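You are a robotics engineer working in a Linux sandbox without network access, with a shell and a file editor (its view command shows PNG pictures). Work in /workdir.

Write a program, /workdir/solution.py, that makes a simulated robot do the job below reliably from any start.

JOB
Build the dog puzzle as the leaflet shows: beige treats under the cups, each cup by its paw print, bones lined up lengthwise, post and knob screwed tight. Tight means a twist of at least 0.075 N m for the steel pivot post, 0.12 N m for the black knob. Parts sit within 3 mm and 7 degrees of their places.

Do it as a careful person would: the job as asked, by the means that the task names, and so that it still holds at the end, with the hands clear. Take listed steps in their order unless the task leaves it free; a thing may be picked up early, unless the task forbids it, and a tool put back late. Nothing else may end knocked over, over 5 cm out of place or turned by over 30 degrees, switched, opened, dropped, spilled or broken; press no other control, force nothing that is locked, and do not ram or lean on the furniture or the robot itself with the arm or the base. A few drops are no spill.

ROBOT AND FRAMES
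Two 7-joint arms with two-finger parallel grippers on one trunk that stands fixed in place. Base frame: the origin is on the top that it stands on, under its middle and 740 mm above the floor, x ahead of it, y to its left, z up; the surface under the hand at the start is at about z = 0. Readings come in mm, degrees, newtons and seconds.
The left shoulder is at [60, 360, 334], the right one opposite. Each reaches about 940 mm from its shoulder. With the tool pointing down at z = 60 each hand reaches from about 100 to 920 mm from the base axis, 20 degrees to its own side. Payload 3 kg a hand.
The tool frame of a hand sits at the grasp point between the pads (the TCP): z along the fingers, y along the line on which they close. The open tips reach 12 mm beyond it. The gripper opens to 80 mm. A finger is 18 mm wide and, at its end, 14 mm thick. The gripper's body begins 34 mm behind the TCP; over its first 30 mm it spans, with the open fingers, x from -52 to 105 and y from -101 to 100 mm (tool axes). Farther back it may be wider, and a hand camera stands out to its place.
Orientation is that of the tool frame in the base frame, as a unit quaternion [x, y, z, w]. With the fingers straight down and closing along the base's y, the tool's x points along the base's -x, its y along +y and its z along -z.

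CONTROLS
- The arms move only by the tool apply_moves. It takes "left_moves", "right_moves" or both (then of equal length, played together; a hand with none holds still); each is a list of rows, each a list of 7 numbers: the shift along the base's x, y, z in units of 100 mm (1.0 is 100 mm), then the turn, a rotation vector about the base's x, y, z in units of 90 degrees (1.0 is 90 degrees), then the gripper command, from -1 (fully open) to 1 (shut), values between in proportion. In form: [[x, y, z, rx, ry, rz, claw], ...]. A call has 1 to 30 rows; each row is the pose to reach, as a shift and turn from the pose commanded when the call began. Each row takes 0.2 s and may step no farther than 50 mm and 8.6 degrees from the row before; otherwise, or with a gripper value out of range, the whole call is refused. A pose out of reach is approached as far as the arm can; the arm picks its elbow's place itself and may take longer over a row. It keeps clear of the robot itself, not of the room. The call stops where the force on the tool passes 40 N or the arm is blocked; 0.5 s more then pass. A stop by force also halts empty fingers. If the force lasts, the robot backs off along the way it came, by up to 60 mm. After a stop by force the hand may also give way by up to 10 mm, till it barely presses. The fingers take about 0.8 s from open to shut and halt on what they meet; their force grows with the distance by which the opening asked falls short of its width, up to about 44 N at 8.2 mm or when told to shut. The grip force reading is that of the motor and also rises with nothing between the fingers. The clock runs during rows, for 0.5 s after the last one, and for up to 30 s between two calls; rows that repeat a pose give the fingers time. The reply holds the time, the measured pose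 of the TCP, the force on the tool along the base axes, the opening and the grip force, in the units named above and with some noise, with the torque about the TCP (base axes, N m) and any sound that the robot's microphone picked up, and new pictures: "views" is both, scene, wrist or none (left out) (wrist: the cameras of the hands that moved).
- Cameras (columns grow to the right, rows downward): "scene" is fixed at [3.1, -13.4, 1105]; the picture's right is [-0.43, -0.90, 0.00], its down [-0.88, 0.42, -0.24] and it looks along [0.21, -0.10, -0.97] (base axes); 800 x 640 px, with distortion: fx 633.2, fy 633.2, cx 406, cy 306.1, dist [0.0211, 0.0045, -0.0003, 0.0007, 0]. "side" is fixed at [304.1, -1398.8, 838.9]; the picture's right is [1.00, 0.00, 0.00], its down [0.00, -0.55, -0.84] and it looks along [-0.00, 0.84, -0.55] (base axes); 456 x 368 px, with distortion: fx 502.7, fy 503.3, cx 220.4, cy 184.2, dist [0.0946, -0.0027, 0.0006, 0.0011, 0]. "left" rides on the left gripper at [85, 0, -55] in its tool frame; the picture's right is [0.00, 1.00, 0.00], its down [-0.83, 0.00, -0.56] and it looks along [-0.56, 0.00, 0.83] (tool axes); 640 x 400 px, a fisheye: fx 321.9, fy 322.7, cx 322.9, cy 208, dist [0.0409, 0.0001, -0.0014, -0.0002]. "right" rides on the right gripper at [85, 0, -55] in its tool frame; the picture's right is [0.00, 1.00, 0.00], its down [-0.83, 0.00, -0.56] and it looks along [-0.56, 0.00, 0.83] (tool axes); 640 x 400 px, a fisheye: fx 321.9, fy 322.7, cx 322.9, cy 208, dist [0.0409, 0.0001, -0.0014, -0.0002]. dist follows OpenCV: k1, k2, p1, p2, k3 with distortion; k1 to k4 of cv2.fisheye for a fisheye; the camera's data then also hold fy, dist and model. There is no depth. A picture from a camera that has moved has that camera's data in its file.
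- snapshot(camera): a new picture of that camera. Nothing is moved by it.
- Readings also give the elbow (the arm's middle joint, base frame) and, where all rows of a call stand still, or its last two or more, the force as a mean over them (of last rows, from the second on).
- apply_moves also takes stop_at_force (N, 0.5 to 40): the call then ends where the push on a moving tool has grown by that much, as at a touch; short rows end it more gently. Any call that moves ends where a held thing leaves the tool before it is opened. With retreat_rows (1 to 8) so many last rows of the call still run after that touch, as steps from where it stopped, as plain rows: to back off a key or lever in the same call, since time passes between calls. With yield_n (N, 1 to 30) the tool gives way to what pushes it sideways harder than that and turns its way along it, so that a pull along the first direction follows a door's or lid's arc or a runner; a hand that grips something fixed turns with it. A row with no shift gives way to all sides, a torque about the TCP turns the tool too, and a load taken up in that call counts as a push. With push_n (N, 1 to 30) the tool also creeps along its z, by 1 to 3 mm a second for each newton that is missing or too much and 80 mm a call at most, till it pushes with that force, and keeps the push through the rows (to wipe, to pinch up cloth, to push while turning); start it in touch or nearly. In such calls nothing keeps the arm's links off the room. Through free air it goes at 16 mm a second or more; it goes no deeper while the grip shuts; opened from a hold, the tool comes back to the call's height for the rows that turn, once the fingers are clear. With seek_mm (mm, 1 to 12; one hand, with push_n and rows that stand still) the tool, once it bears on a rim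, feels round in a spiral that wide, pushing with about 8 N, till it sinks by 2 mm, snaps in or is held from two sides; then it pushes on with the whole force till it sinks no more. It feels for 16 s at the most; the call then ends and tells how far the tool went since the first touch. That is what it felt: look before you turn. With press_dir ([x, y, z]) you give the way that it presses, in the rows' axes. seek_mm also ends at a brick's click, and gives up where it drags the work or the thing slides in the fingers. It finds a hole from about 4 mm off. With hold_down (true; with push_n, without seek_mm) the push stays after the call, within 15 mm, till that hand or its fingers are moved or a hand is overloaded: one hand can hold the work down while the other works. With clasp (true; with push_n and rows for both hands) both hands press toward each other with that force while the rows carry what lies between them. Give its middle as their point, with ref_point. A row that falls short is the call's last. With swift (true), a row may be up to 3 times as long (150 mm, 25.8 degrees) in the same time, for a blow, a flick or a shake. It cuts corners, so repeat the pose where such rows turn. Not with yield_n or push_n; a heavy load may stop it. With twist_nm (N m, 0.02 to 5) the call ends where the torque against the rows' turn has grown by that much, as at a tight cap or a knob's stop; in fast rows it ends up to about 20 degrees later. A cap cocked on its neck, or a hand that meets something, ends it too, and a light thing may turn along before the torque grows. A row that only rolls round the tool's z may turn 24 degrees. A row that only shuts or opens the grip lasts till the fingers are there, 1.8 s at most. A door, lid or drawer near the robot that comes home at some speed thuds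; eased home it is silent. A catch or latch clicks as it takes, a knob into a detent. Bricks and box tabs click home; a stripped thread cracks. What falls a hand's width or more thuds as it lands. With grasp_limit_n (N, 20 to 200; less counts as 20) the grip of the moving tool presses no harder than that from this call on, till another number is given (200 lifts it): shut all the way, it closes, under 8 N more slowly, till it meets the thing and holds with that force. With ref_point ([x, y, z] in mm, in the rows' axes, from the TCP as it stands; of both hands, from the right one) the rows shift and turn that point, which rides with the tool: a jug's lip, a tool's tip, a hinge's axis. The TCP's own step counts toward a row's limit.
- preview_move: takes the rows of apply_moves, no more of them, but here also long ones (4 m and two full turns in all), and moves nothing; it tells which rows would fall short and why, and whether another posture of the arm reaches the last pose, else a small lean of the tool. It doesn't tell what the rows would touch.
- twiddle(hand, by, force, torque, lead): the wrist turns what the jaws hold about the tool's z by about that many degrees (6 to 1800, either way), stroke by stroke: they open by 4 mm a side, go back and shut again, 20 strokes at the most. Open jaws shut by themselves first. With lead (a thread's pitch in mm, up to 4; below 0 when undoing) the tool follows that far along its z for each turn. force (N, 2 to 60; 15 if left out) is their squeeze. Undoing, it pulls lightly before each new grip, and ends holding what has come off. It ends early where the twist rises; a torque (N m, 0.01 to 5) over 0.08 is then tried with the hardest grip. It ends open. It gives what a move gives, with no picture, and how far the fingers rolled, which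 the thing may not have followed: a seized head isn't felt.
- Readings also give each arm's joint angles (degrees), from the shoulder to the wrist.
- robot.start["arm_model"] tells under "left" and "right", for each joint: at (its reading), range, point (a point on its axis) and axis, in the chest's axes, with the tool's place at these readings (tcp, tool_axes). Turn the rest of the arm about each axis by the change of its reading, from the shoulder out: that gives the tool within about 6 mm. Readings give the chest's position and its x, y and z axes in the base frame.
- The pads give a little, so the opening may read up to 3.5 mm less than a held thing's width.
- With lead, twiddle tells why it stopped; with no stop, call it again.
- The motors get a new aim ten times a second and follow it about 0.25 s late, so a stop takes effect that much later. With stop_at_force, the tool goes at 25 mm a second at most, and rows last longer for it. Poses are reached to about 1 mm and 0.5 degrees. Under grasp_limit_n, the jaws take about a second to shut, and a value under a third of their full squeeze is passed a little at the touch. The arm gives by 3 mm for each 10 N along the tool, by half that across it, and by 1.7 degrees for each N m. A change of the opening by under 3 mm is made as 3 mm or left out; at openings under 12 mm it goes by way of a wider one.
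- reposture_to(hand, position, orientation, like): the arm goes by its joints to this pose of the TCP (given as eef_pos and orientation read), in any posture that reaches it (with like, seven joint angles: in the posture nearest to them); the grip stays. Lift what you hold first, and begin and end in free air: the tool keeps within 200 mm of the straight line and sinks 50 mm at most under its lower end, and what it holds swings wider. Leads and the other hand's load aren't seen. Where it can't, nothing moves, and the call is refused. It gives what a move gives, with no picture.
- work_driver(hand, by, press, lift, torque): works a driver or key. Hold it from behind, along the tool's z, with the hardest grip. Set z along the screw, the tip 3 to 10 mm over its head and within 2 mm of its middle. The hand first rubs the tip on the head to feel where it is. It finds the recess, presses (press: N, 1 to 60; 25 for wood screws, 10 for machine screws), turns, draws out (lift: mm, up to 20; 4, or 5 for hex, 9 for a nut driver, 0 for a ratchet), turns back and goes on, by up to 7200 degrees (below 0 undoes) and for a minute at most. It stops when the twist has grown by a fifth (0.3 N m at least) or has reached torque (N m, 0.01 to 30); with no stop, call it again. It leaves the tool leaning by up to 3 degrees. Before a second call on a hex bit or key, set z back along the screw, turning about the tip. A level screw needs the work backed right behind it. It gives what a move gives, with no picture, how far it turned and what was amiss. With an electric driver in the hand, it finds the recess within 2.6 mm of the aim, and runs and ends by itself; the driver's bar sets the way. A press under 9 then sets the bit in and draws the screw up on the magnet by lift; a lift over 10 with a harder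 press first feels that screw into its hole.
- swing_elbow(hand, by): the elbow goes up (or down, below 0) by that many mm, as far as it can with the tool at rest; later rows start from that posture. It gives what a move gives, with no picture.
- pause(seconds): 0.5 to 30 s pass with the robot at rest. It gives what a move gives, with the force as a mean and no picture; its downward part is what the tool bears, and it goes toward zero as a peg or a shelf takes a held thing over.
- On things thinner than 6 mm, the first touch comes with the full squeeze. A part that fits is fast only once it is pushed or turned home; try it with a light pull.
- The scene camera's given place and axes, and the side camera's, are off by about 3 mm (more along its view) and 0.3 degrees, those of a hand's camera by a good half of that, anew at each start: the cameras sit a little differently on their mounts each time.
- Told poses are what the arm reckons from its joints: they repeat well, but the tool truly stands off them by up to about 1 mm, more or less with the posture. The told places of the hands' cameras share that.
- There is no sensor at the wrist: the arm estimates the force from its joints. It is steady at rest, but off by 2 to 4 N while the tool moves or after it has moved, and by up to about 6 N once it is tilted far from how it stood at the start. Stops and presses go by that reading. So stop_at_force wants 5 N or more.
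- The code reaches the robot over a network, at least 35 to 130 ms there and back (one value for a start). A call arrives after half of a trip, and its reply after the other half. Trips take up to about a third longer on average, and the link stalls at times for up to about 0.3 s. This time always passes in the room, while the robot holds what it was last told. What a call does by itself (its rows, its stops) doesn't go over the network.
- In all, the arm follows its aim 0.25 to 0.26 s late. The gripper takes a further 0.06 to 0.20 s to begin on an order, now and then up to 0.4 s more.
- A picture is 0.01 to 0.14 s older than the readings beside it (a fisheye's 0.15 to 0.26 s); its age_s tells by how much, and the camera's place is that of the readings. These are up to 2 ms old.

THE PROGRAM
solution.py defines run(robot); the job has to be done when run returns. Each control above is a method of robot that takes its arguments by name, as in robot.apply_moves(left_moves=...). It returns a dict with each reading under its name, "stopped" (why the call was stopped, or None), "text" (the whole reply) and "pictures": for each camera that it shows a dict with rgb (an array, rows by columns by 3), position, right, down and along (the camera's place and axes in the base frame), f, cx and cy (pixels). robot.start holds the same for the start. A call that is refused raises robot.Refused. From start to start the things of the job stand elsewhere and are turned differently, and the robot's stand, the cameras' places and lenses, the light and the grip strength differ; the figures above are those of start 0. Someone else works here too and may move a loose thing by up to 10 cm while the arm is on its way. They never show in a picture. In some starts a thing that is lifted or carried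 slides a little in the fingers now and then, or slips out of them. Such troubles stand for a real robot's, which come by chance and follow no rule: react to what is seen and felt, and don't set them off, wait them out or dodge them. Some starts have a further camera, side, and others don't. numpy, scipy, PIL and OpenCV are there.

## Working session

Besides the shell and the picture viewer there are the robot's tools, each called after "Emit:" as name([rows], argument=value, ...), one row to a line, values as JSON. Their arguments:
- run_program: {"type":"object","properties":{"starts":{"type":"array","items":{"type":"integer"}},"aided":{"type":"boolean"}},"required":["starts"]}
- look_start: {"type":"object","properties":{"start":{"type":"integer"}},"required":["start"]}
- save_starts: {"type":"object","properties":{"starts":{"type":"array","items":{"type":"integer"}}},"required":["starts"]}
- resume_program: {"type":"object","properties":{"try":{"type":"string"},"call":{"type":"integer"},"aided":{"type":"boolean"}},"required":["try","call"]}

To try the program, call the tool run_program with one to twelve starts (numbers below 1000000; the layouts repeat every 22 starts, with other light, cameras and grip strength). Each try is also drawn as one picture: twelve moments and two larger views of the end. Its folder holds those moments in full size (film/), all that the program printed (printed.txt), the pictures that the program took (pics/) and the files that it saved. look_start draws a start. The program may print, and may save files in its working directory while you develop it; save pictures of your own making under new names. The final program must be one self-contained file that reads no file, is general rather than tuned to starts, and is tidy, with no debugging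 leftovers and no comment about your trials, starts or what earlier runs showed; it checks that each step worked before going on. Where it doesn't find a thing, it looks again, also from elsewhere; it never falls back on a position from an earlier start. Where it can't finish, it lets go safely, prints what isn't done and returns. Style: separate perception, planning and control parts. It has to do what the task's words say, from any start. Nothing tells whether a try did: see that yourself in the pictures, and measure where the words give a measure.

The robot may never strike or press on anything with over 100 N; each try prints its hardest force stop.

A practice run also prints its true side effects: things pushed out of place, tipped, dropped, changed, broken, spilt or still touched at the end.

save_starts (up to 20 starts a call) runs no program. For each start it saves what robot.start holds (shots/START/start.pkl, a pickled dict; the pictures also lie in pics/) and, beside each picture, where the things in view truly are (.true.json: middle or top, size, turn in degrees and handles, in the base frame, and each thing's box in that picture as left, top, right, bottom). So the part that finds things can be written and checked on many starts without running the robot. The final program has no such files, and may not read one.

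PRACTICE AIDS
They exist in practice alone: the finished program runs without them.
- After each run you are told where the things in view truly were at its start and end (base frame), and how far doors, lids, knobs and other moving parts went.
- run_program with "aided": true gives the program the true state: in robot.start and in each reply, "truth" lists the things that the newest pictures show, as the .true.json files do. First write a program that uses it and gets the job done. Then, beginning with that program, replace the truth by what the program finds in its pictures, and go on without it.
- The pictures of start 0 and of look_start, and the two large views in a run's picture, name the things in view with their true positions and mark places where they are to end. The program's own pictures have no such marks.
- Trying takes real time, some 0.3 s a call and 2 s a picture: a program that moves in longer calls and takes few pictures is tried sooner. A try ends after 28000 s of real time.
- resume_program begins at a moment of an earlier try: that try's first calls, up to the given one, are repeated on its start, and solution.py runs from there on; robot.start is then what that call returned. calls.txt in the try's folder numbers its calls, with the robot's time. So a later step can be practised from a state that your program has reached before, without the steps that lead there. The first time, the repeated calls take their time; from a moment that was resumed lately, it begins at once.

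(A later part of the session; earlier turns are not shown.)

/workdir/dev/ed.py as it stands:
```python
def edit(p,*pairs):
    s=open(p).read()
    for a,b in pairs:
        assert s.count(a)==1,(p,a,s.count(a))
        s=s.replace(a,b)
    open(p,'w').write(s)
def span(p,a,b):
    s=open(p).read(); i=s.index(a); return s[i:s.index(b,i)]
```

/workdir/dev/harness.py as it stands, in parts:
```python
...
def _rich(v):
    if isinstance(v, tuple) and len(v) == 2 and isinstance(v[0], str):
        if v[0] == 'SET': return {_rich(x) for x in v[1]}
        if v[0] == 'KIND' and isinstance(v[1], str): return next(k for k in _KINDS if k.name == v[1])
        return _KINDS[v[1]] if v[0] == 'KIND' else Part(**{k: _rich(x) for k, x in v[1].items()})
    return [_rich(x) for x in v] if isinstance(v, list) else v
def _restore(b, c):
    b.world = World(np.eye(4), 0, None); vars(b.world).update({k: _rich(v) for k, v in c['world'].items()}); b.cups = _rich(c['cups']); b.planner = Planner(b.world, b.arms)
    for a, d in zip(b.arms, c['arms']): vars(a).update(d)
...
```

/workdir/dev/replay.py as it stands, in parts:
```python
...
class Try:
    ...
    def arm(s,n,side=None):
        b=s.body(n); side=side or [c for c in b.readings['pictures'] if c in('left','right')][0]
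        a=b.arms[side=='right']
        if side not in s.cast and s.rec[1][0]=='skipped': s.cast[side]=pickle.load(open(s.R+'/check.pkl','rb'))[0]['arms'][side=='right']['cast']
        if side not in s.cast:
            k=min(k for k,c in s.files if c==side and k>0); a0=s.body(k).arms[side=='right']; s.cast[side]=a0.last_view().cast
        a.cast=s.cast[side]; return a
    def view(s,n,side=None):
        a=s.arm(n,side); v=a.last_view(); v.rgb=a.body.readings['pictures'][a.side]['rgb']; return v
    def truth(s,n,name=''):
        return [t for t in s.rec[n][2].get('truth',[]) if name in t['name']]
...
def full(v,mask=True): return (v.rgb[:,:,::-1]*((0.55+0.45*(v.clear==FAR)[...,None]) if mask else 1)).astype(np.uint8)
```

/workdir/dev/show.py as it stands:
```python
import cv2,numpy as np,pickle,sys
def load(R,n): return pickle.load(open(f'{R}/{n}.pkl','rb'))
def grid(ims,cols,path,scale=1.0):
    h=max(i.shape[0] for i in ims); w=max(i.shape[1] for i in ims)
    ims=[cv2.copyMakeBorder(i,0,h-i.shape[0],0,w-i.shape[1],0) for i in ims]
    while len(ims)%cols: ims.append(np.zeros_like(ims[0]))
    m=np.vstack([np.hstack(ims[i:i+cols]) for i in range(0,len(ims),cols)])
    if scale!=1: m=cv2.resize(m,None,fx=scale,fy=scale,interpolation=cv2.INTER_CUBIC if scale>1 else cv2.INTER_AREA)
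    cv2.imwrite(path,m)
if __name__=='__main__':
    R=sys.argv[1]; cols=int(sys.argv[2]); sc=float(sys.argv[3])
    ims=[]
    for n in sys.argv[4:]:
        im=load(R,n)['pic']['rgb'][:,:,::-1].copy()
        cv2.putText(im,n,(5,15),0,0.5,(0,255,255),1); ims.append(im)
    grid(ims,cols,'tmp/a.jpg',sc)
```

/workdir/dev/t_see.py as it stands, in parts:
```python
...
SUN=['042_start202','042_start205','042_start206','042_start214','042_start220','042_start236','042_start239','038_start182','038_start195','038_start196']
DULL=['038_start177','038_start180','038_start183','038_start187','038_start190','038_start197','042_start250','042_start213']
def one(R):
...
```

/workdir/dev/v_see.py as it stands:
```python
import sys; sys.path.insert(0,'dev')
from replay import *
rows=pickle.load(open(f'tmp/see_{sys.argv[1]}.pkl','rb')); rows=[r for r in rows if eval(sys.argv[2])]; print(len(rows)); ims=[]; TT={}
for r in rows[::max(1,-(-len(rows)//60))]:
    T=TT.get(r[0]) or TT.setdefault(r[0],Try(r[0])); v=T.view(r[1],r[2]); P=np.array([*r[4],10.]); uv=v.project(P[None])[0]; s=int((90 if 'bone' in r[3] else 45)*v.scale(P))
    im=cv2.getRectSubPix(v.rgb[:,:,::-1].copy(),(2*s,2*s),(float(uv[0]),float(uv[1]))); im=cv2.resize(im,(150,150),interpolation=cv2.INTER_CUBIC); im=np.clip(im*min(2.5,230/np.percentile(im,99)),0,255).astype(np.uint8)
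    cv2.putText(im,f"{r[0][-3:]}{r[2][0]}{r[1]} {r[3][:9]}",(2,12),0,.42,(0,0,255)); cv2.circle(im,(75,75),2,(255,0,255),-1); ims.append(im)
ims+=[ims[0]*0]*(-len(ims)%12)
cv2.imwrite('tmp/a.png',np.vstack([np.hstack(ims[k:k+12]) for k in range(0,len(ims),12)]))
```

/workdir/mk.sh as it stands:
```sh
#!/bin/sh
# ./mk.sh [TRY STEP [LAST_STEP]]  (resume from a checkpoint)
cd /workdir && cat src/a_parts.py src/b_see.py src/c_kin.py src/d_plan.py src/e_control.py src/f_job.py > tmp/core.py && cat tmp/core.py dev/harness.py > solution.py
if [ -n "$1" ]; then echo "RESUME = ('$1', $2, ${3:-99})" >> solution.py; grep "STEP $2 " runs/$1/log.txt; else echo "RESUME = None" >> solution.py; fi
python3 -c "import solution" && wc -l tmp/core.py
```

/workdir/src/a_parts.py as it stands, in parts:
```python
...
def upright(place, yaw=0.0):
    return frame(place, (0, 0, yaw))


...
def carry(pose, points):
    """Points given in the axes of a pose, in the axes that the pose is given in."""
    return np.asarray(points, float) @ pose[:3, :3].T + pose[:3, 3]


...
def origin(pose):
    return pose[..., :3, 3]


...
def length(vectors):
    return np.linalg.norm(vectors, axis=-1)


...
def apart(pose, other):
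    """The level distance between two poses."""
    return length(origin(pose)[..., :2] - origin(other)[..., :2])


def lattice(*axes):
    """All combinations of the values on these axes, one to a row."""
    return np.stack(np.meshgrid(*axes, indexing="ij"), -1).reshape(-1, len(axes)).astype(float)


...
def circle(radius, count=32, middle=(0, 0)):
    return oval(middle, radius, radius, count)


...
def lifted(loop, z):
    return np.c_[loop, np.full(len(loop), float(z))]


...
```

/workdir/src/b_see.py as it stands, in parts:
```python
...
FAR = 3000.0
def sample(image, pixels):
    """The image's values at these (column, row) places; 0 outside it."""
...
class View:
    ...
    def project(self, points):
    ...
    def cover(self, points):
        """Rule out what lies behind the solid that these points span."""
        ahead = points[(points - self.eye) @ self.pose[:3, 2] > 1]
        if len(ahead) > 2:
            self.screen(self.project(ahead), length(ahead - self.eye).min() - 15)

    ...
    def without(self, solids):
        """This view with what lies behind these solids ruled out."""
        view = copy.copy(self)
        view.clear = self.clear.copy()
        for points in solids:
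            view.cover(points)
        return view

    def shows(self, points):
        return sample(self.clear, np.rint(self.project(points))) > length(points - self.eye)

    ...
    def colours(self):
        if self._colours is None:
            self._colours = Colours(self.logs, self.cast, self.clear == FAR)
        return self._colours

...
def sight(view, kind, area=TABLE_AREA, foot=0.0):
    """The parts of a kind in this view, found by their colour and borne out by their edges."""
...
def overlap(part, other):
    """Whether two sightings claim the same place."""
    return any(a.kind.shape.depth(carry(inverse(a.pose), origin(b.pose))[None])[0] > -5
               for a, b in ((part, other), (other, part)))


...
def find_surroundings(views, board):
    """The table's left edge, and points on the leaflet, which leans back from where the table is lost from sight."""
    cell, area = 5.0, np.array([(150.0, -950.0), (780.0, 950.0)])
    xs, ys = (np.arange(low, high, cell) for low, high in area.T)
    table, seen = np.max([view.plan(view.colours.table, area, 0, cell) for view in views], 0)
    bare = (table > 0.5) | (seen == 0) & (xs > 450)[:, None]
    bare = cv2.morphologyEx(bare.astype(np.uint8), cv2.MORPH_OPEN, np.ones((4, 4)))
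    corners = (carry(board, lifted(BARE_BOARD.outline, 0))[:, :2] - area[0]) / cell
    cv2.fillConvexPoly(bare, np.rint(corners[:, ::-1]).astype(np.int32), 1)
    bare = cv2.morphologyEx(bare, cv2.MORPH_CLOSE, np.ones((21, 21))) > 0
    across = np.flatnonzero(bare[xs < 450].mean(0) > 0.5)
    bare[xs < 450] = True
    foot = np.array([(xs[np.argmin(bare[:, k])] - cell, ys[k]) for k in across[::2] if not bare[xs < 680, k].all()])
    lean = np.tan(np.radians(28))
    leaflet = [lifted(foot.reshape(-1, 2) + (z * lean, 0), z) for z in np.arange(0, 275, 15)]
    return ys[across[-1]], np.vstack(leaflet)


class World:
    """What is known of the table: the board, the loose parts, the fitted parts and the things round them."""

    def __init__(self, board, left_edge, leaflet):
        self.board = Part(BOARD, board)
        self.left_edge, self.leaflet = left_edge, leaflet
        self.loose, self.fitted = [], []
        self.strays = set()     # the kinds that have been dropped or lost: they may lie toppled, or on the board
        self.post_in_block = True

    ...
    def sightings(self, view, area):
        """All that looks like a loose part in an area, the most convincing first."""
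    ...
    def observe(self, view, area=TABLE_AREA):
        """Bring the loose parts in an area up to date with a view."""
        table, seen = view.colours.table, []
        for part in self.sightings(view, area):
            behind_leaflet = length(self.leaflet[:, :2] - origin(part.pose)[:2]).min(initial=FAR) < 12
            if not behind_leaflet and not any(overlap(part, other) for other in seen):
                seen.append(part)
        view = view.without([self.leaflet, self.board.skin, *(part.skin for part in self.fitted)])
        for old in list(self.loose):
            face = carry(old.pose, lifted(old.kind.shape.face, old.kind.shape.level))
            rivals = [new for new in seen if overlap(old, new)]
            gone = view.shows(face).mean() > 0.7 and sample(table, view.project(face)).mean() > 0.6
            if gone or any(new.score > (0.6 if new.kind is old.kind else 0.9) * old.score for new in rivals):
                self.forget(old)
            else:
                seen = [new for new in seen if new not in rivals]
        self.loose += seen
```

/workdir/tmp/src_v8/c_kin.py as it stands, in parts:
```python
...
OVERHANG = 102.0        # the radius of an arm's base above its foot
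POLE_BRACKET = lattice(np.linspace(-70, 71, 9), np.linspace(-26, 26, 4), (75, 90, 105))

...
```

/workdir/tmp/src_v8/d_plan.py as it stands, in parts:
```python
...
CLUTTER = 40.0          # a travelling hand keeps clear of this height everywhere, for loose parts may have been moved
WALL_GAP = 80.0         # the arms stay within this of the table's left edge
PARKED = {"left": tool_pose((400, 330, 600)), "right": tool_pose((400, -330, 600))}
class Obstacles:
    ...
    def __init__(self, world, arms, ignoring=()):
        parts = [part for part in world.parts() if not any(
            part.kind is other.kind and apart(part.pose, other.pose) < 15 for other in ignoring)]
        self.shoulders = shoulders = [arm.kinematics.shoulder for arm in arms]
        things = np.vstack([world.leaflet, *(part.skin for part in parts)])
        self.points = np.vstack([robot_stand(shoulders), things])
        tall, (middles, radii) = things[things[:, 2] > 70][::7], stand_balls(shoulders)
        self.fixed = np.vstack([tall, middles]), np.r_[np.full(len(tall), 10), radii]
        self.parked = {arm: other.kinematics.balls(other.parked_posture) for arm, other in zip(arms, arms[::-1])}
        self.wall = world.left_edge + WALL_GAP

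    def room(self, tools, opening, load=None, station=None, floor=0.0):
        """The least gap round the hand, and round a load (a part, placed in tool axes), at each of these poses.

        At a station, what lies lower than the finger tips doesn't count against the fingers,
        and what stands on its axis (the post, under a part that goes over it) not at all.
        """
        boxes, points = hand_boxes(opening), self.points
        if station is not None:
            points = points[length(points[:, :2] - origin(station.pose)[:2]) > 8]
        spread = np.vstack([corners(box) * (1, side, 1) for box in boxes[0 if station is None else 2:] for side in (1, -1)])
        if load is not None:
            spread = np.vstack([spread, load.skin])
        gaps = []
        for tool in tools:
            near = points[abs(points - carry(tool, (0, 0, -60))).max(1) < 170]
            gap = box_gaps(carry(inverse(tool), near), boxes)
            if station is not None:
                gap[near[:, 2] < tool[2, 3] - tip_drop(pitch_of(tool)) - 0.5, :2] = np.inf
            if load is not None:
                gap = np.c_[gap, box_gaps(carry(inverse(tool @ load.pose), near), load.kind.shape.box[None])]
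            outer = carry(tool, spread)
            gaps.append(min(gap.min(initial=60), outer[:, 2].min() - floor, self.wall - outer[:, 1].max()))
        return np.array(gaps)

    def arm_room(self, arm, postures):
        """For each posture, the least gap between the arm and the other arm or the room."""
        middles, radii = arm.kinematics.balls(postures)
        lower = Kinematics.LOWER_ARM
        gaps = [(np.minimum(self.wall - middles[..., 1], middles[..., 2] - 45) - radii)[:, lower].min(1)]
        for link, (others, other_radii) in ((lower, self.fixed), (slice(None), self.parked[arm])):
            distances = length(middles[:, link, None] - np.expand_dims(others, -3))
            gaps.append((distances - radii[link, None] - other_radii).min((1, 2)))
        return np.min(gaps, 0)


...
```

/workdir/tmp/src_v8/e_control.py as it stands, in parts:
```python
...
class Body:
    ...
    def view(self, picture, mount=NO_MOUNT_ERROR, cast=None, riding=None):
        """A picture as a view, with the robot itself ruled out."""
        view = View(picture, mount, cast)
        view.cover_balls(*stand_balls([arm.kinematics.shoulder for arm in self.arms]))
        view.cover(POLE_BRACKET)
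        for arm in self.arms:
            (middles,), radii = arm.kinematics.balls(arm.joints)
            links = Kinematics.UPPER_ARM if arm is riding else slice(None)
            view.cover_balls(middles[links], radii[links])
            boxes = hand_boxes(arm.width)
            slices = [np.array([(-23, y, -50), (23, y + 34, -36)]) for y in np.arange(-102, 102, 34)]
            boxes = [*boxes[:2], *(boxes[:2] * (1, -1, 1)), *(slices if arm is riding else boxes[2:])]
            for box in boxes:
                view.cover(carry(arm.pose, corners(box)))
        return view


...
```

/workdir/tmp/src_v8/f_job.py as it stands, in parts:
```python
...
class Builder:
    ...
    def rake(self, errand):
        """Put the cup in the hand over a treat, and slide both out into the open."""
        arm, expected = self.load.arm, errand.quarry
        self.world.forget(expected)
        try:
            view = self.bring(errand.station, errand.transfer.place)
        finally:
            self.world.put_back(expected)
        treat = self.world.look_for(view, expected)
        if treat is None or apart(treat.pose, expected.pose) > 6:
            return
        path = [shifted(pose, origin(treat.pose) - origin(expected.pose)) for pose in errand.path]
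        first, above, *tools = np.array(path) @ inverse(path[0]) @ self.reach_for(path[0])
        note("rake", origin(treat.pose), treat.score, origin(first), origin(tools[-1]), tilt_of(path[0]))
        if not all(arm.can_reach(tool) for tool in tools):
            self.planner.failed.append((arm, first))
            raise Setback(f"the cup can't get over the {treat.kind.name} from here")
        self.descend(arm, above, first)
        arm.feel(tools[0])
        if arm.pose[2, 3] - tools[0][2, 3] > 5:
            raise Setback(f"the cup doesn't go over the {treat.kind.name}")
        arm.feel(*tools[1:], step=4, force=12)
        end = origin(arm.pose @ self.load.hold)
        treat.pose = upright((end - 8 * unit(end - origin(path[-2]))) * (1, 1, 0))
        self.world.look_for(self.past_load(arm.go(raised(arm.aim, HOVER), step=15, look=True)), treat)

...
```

```bash
cd /workdir && python3 - <<'E'
import sys; sys.path.insert(0,'dev')
from replay import *
T=Try('038_start196'); vs=[T.view(n,c) for n in(2,3) for c in('left','right')]; b=T.truth(2,'board')[0]; board=upright((*b['centre'][:2],0),b['yaw'])
edge,L=find_surroundings(vs,board); print(L[L[:,2]==0][:,:2].astype(int).tolist())
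cv2.imwrite('tmp/a.png',np.vstack([np.hstack([np.clip(full(v)*1.5,0,255),np.uint8(255*np.dstack([v.colours.table]*3))]) for v in vs[2:]]))
E
grep -n "" runs/038_start196/log.txt | awk -F: '$1<75' | grep -v "search\|base board\|held \|grip \|lower \| rest " | cut -c1-215 | sed 's/Grip(width=25, //; s/, side=0.0, skew=0.0, tip=0.0//'
```

```text
[[655, -550], [620, -540], [620, -530], [620, -520], [620, -510], [620, -500], [620, -490], [600, -480], [585, -470], [565, -460], [545, -450], [525, -440], [505, -430], [505, -420], [505, -410], [505, -400], [505, -390], [505, -380], [505, -370], [505, -360], [505, -350], [505, -340], [505, -330], [505, -320], [505, -310], [505, -300], [505, -290], [510, -280], [510, -270], [510, -260], [510, -250], [510, -240], [510, -230], [515, -220], [515, -210], [515, -200], [515, -190], [515, -180], [515, -170], [515, -160], [520, -150], [520, -140], [520, -130], [520, -120], [520, -110], [525, -100], [525, -90], [525, -80], [525, -70], [525, -60], [525, -50], [525, -40], [525, -30], [530, -20], [445, 650]]
1:#11 t26 calib left [1.1 -2.1 0.3 -0.2 0.1 -0.0] 0.98 [323.3 -21.0 0.0] -92.39
2:#18 t41 calib right [0.4 0.8 0.3 -0.0 0.1 0.1] 0.99 [323.2 -21.0 -0.0] -92.31
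3:#18 t41 STEP 0 beige treat
4:#18 t41 plan beige treat [279.9 219.9 0.0] right 0.83 -105.00 pitch=0, offset=0.0) [69.3 32.1 0.0 111.6 0.0 36.4 -185.7] -122.31 direct
5:#20 t58 seen [281.1 220.0 0.0] 0.70 1.26 False
6:#22 t63 bottom [281.4 220.5 0.9] 0.97 1.00 [0.7 0.1 14.9]
13:#33 t79 STEP 1 beige treat
14:#33 t79 plan beige treat [201.7 205.0 0.0] right 0.42 -105.00 pitch=0, offset=0.0) [76.0 27.3 0.0 120.2 0.0 32.5 -179.0] -137.30 direct
15:#35 t82 seen [201.7 205.0 0.0] 0.37 0.00 True
16:#37 t86 bottom [202.2 205.6 0.7] 0.94 1.00 [0.4 0.9 15.3]
23:#48 t102 STEP 2 beige treat
24:#48 t102 plan red cup [458.4 468.6 0.0] left 14.01 -45.00 Grip(width=22, pitch=36, offset=0) [-19.8 2.5 -0.8 153.5 78.7 33.1 -137.3] -120.31 [128.1 -248.7 30.0]
25:#53 t129 seen [460.7 468.4 0.0] 0.75 2.30 False
26:#55 t133 bottom [460.8 468.4 -0.0] 0.78 1.00 [27.7 0.1 38.7]
29:#62 t143 rake [106.0 -262.7 0.0] 0.14 [143.0 -254.9 74.8] [159.3 -172.3 54.8] 20.00
30:#67 t149 TILTED red hiding cup [136.0 -258.0 52.0] 20 -60.00
34:#77 t169 plan red cup [462.2 469.2 0.0] left 10.22 -150.00 Grip(width=22, pitch=36, offset=0) [-17.9 17.9 -0.3 127.1 7.4 70.5 -172.9] -120.31 [128.1 -248.7 30.0]
35:#79 t184 seen [461.7 468.8 0.0] 0.58 0.68 False
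36:#81 t189 bottom [461.8 468.9 -0.2] 0.76 1.00 [28.9 0.1 39.2]
39:#88 t199 rake [106.0 -262.7 0.0] 0.07 [143.7 -255.5 77.1] [160.0 -172.9 57.1] 20.00
43:#103 t223 plan red cup [463.1 469.3 0.0] left 14.71 -160.00 Grip(width=22, pitch=30, offset=-7) [-16.0 15.8 -0.1 129.6 2.2 64.5 -177.6] -146.56 [128.1 -248.7 30.0]
44:#105 t256 seen [463.1 469.5 0.0] 0.55 0.22 False
45:#107 t261 bottom [462.6 469.3 -0.4] 0.73 1.00 [17.6 -0.1 45.4]
60:#141 t336 PRINT no arm can take the beige treat where it lies
61:#144 t341 PRINT no arm can take the beige treat where it lies
62:#147 t347 PRINT no arm can take the beige treat where it lies
63:#150 t352 PRINT no arm can take the beige treat where it lies
64:#153 t357 FAILED too many setbacks
65:#153 t357 STEP 3 beige treat
66:#153 t357 PRINT no arm can take the beige treat where it lies
67:#156 t362 PRINT no arm can take the beige treat where it lies
68:#159 t367 PRINT no arm can take the beige treat where it lies
69:#162 t372 PRINT no arm can take the beige treat where it lies
70:#165 t377 PRINT no arm can take the beige treat where it lies
71:#168 t382 PRINT no arm can take the beige treat where it lies
72:#171 t387 FAILED too many setbacks
73:#171 t387 STEP 4 red cup
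74:#171 t387 plan red cup [464.7 470.8 0.0] left 5.94 30.00 Grip(width=22, pitch=-8, offset=0.0) [-14.7 5.2 -1.0 147.4 3.5 35.3 11.2] -47.26 direct[ WARN:0@0.677] global loadsave.cpp:1063 imwrite_ Unsupported depth image for selected encoder is fallbacked to CV_8U.
```

View /workdir/tmp/a.png

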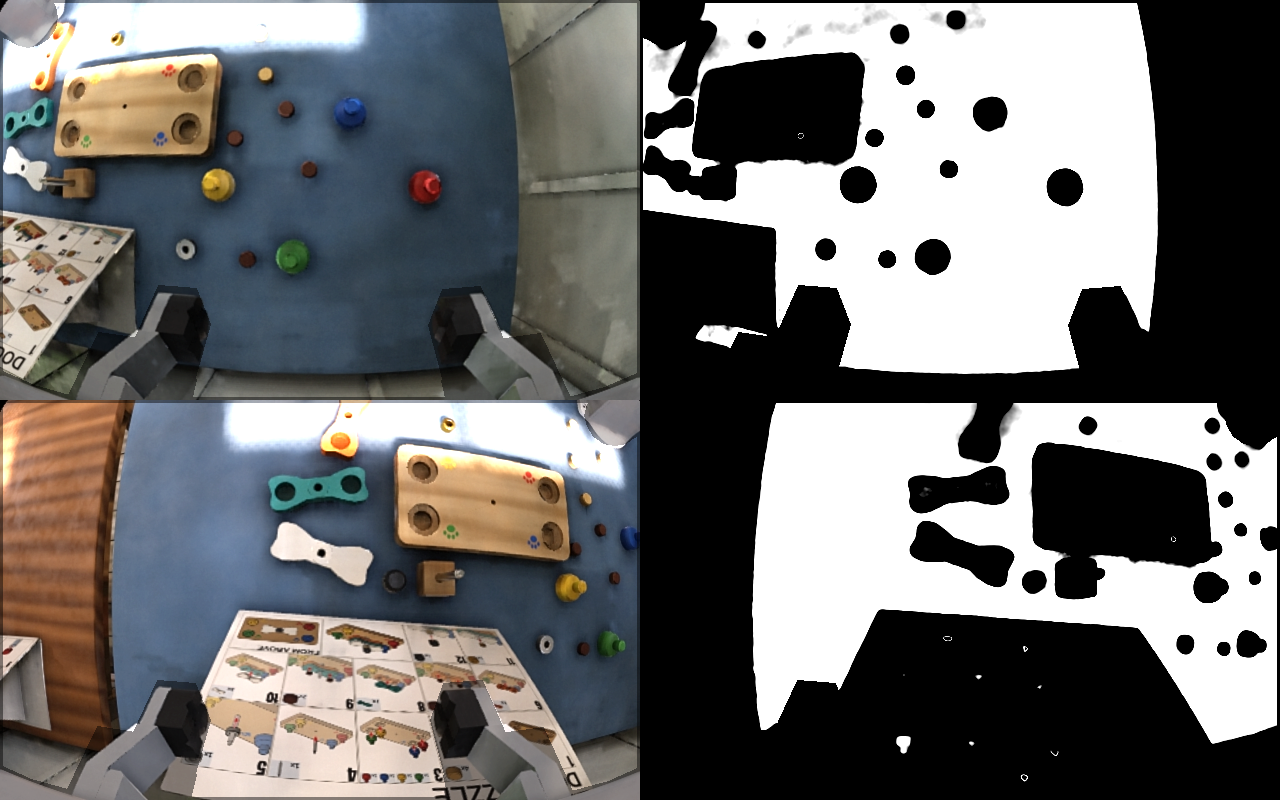

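```bash
cd /workdir && python3 dev/v_see.py new2 "r[3][:2]=='FP'"; python3 -c "
import pickle;print([(r[0][-3:],r[1],r[3][3:8],round(float(r[5]),2)) for r in pickle.load(open('tmp/see_new2.pkl','rb')) if r[3][:2]=='FP'])"; grep -h " rake " runs/02[6-9]*/log.txt runs/03*/log.txt | awk '{print $7}' | tr '\n' ' '
```

```text
33
[('202', 3, 'beige', 0.26), ('205', 2, 'beige', 0.28), ('206', 2, 'beige', 0.3), ('206', 2, 'beige', 0.29), ('206', 3, 'beige', 0.41), ('206', 3, 'beige', 0.43), ('206', 3, 'knob', 0.27), ('214', 3, 'beige', 0.28), ('239', 2, 'beige', 0.29), ('239', 2, 'beige', 0.29), ('239', 2, 'white', 0.28), ('239', 3, 'knob', 0.31), ('239', 3, 'beige', 0.27), ('182', 108, 'beige', 0.32), ('195', 3, 'knob', 0.32), ('196', 2, 'beige', 0.26), ('196', 2, 'beige', 0.26), ('196', 2, 'beige', 0.37), ('196', 2, 'beige', 0.32), ('196', 2, 'beige', 0.28), ('196', 276, 'beige', 0.35), ('180', 2, 'beige', 0.27), ('180', 3, 'beige', 0.27), ('183', 2, 'brown', 0.27), ('183', 3, 'beige', 0.26), ('187', 3, 'beige', 0.42), ('190', 3, 'beige', 0.29), ('197', 3, 'beige', 0.3), ('197', 3, 'beige', 0.33), ('250', 2, 'beige', 0.28), ('250', 2, 'white', 0.27), ('250', 3, 'beige', 0.42), ('213', 3, 'knob', 0.25)]
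0.58 0.62 0.68 0.69 0.67 0.58 0.69 0.66 0.14 0.07 
```

View /workdir/tmp/a.png

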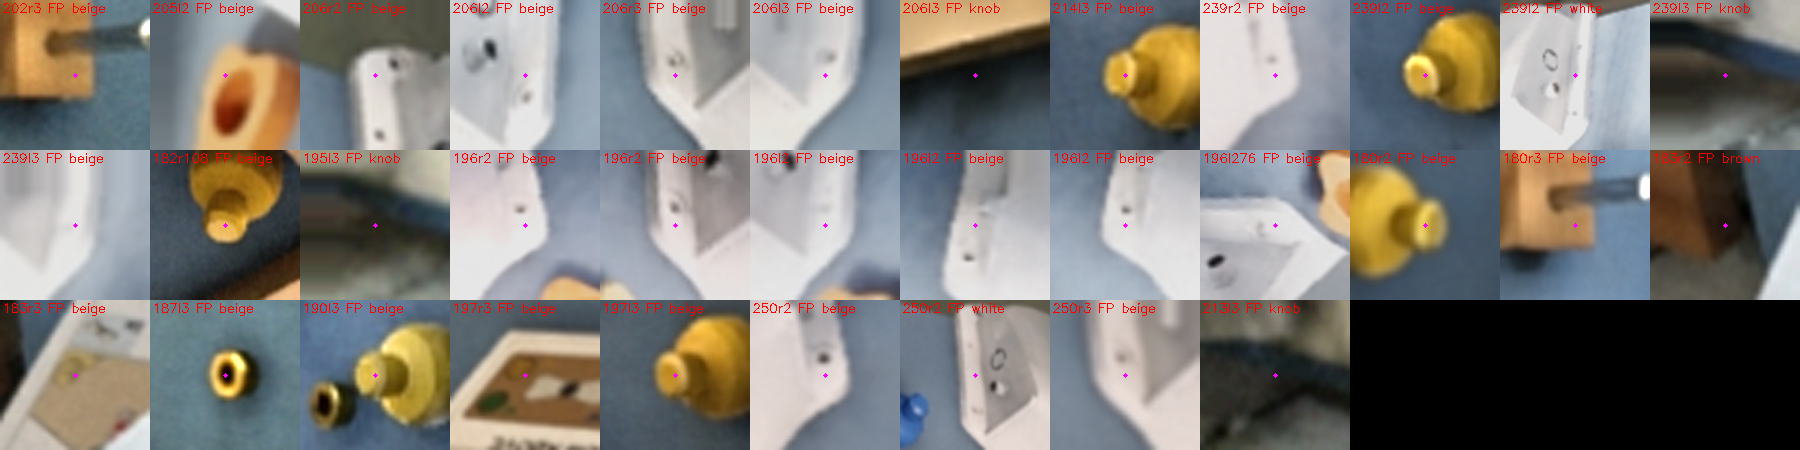

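```bash
cd /workdir && python3 - <<'E'
import sys; sys.path.insert(0,'dev')
from replay import *
ims=[]
for R,n,c,y0 in (('042_start213',2,'left',-360),('042_start213',2,'right',-360),('042_start213',2,'right',360),('042_start213',2,'left',360),('038_start183',2,'left',-360),('038_start183',2,'right',360)):
    T=Try(R); v=T.view(n,c); area=np.array([(-110.,y0-170),(200,y0+170)]); xs,ys=(np.arange(a,b,1.) for a,b in area.T)
    P=lifted(lattice(xs,ys),8).reshape(len(xs),len(ys),3); im=sample(v.rgb[:,:,::-1].astype(np.float32),v.project(P))*(0.6+0.4*v.shows(P)[...,None]); im=np.uint8(np.clip(im*1.1,0,255)).copy()
    for x in range(-100,200,50): cv2.line(im,(0,x+110),(340,x+110),(0,200,255),1); cv2.putText(im,str(x),(0,x+108),0,.35,(0,0,255))
    for y in range(-150,170,50): cv2.line(im,(y+170,0),(y+170,310),(0,200,255),1); cv2.putText(im,str(y),(y+172,305),0,.35,(0,0,255))
    cv2.circle(im,(170,170),94,(0,255,0),1); ims.append(im)
cv2.imwrite('tmp/a.png',cv2.resize(np.vstack([np.hstack(ims[:3]),np.hstack(ims[3:])]),None,fx=1.4,fy=1.4))
E
```

```text
(no output)
```

View /workdir/tmp/a.png

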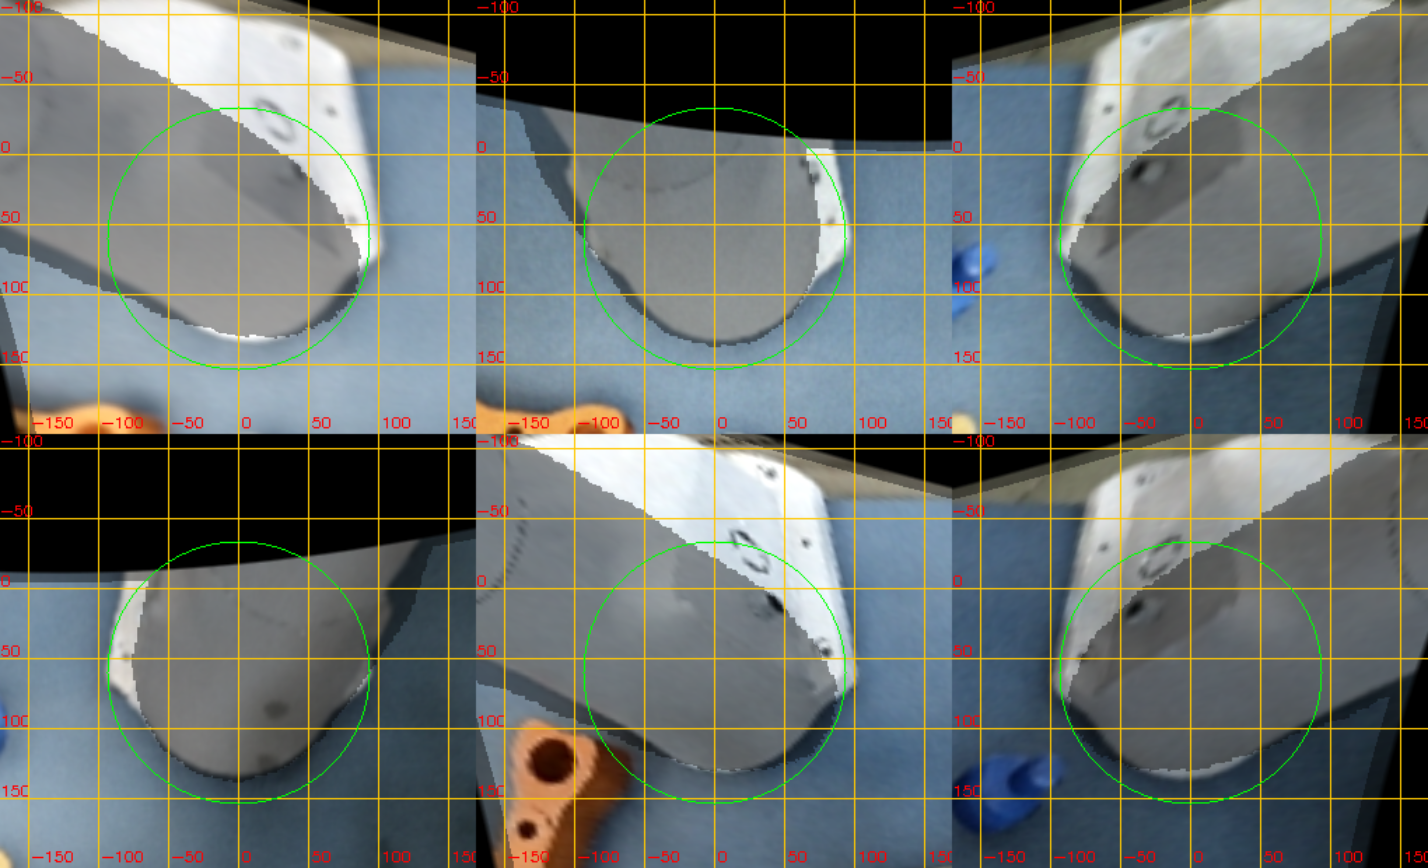

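```bash
cd /workdir && python3 - <<'E'
import sys; sys.path.insert(0,'dev')
from ed import edit, span
p='src/b_see.py'
edit(p,('''"""The table's left edge, and points on the leaflet, which leans back from where the table is lost from sight."""
    cell, area = 5.0, np.array([(150.0, -950.0), (780.0, 950.0)])''','''"""The table's extent, and points on the leaflet, which leans back from where the table is lost from sight."""
    cell, area = 5.0, np.array([(150.0, -1000.0), (900.0, 1000.0)])'''),
(span(p,"    bare = (table > 0.5) | (seen == 0)","    corners = (carry(board, lifted(BARE"),'''    bare = cv2.morphologyEx((table > 0.5).astype(np.uint8), cv2.MORPH_OPEN, np.ones((4, 4)))
    far_edge = xs[bare.sum(1) * cell > 200].max(initial=700)
    bare[(seen == 0) & (xs > 450)[:, None]] = 1
'''),
('for k in across[::2] if','for k in across[3:-3:2] if'),
('return ys[across[-1]], np.vstack(leaflet)','return np.array([(-FAR, ys[across[0]]), (far_edge, ys[across[-1]])]), np.vstack(leaflet)'),
('def __init__(self, board, left_edge, leaflet):','def __init__(self, board, table, leaflet):'),
('self.left_edge, self.leaflet = left_edge, leaflet','self.table, self.leaflet = table, leaflet'),
(span(p,"        table, seen = view.colours.table, []","        view = view.without([self.leaflet, self.board.skin"),'''        table, seen, past = view.colours.table, [], view
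        for part in self.sightings(view, area):
            behind_leaflet = length(self.leaflet[:, :2] - origin(part.pose)[:2]).min(initial=FAR) < 12
            if past.shows(part.skin).mean() > 0.3 and not behind_leaflet and not any(overlap(part, other) for other in seen):
                seen.append(part)
                past = past.without([part.skin])
'''))
p='src/d_plan.py'
edit(p,("WALL_GAP = 80.0         # the arms stay within this of the table's left edge","PAST_TABLE = np.array([(0, -40), (15, 80)])     # how far the arms may go past the table's edges, where the walls are"),
("self.wall = world.left_edge + WALL_GAP\n",'''self.walls = world.table + PAST_TABLE

    def from_walls(self, points):
        return np.minimum(points[..., :2] - self.walls[0], self.walls[1] - points[..., :2]).min(-1)
'''),
("self.wall - outer[:, 1].max())","self.from_walls(outer).min())"),
("np.minimum(self.wall - middles[..., 1], middles[..., 2] - 45)","np.minimum(self.from_walls(middles), middles[..., 2] - 45)"))
edit('src/c_kin.py',("POLE_BRACKET = lattice(","""BASE_PLATE = np.array([(x, side * y, z) for side in (1, -1) for x, y, z in (
    (45, 60, 15), (10, 99, 0), (10, 99, 15), (-130, 82, 0), (-130, 82, 15), (-155, 45, 0), (-130, 45, 110), (0, 50, 140))])
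POLE_BRACKET = lattice("""))
edit('src/e_control.py',("""        for arm in self.arms:
            (middles,), radii""","""        for arm in self.arms:
            view.cover(BASE_PLATE + arm.kinematics.shoulder * (1, 1, 0))
            (middles,), radii"""))
edit('src/f_job.py',("if treat is None or apart(treat.pose, expected.pose) > 6:","if treat in (None, expected) or apart(treat.pose, expected.pose) > 6:"))
edit('dev/harness.py',("World(np.eye(4), 0, None); vars(b.world).update({k: _rich(v) for k, v in c['world'].items()});","World(np.eye(4), np.array([(-FAR, -900), (770, c['world'].get('left_edge', 0))]), None); vars(b.world).update({k: _rich(v) for k, v in c['world'].items()});"))
E
./mk.sh; grep -n "left_edge\|\.wall\b\|WALL_GAP" src/*.py dev/t_plan.py; F='search\|base board\|held \|grip \|lower \| rest '; S='s/Grip(width=[0-9.]*, //; s/, side=0.0, skew=0.0, tip=0.0//'
grep -A45 "STEP 10 " runs/038_start197/log.txt | grep -v "$F" | sed "$S" | cut -c1-250 | head -32
```

```text
2098 tmp/core.py
#244 t530 STEP 10 orange bone
#244 t530 plan orange bone [132.7 -528.3 0.0] right 31.90 4.62 pitch=-31, offset=57.0) [-147.6 54.7 92.5 168.7 -72.5 86.2 11.7] 180.00 [295.0 40.8 0.0]
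#248 t542 REFUSED reposture_to it found no way there; nothing moved
#248 t542 steer [-75.6 43.6 45.8 29.1 -36.2 -8.3 3.1] [66.6 -70.6 -44.1 6.7 60.1 -46.2 -41.3]
#250 t544 REFUSED reposture_to it found no way there; nothing moved
#250 t544 steer [-83.5 56.7 59.6 29.8 -30.9 -4.7 6.9] [85.9 -88.7 -65.8 6.3 62.5 -39.7 -48.6]
#253 t548 REFUSED reposture_to it found no way there; nothing moved
#253 t548 steer [-4.9 1.6 -4.1 11.0 -7.3 -3.4 6.0] [-0.1 -1.5 0.4 0.1 0.6 -1.3 -0.4]
#254 t548    pv: right hand would fall short: row 6 (row 6: the arm would meet the robot's body; short by 13.0 mm and 0.0 degrees; another posture of the arm reaches the last pose)
#257 t551 REFUSED reposture_to it found no way there; nothing moved
#257 t551 steer [-0.1 26.5 0.1 15.0 -0.6 1.0 0.1] [-1.7 -12.3 4.0 0.8 5.7 -11.1 -3.6]
#257 t551 PRINT the right arm has no clear way
#260 t554 plan orange bone [130.9 -529.5 0.0] right 40.88 -17.20 pitch=-38, offset=0.0, side=0.0, skew=-22, tip=0.0) [-158.7 47.9 91.5 168.2 -64.2 85.1 17.2] -0.00 [295.0 40.8 0.0]
#261 t554 REFUSED reposture_to it found no way there; nothing moved
#261 t554 steer [-0.5 15.7 -14.1 14.3 5.3 -6.1 9.6] [-0.7 -6.7 2.2 0.6 3.3 -5.7 -2.6]
#262 t554    pv: right hand would fall short: row 4, 5, 6 (row 4: the arm would meet the robot's body; short by 8.0 mm and 1.0 degrees; another posture of the arm reaches the last pose)
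#265 t563 REFUSED reposture_to it found no way there; nothing moved
#265 t563 steer [-3.3 1.0 -4.0 10.8 -6.5 -5.2 6.5] [-0.1 -0.9 0.3 0.1 0.4 -0.8 -0.3]
#266 t563    pv: right hand would fall short: row 6 (row 6: the arm would meet the robot's body; short by 13.0 mm and 0.0 degrees; another posture of the arm reaches the last pose)
#269 t566 REFUSED reposture_to it found no way there; nothing moved
#269 t566 steer [-3.3 1.4 -4.2 10.8 -6.6 -4.8 6.8] [-0.1 -1.4 0.4 0.1 0.6 -1.2 -0.5]
#270 t566    pv: right hand would fall short: row 6 (row 6: the arm would meet the robot's body; short by 13.0 mm and 0.0 degrees; another posture of the arm reaches the last pose)
#273 t569 REFUSED reposture_to it found no way there; nothing moved
#273 t569 steer [0.1 26.0 -0.2 15.0 -0.6 0.7 0.6] [-1.6 -11.6 4.2 1.0 6.0 -9.8 -4.7]
#274 t569    pv: right hand would fall short: row 5, 6 (row 5: the arm would meet the robot's body; short by 7.0 mm and 1.0 degrees; another posture of the arm reaches the last pose)
#274 t569 PRINT the right arm has no clear way
#277 t572 plan orange bone [130.9 -529.5 0.0] right 56.55 162.80 pitch=0, offset=0.0, side=0.0, skew=-22, tip=0.0) [30.7 -11.9 -82.8 167.9 138.4 -17.9 5.6] 180.00 [295.0 40.8 0.0]
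#280 t581 REFUSED reposture_to it found no way there; nothing moved
#280 t581 steer [98.2 -14.7 -90.7 13.4 101.0 -52.1 -5.1] [-103.6 -15.1 115.2 23.5 -87.7 36.2 99.1]
#283 t584 REFUSED reposture_to it found no way there; nothing moved
#283 t584 steer [34.9 -7.5 -30.9 5.9 56.5 -36.4 -10.0] [6.5 -5.1 -4.2 1.6 -7.9 -3.1 9.9]
#284 t584    pv: right hand would fall short: row 6 (row 6: the arm would meet the robot's body; short by 12.0 mm and 3.0 degrees; another posture of the arm reaches the last pose)
```

```bash
cd /workdir && ls && ./mk.sh && wc -l src/*.py
```

```text
dev
mk.sh
pics
runs
shots
solution.py
src
start0
tmp
2098 tmp/core.py
   321 src/a_parts.py
   475 src/b_see.py
   176 src/c_kin.py
   424 src/d_plan.py
   199 src/e_control.py
   503 src/f_job.py
  2098 total
```

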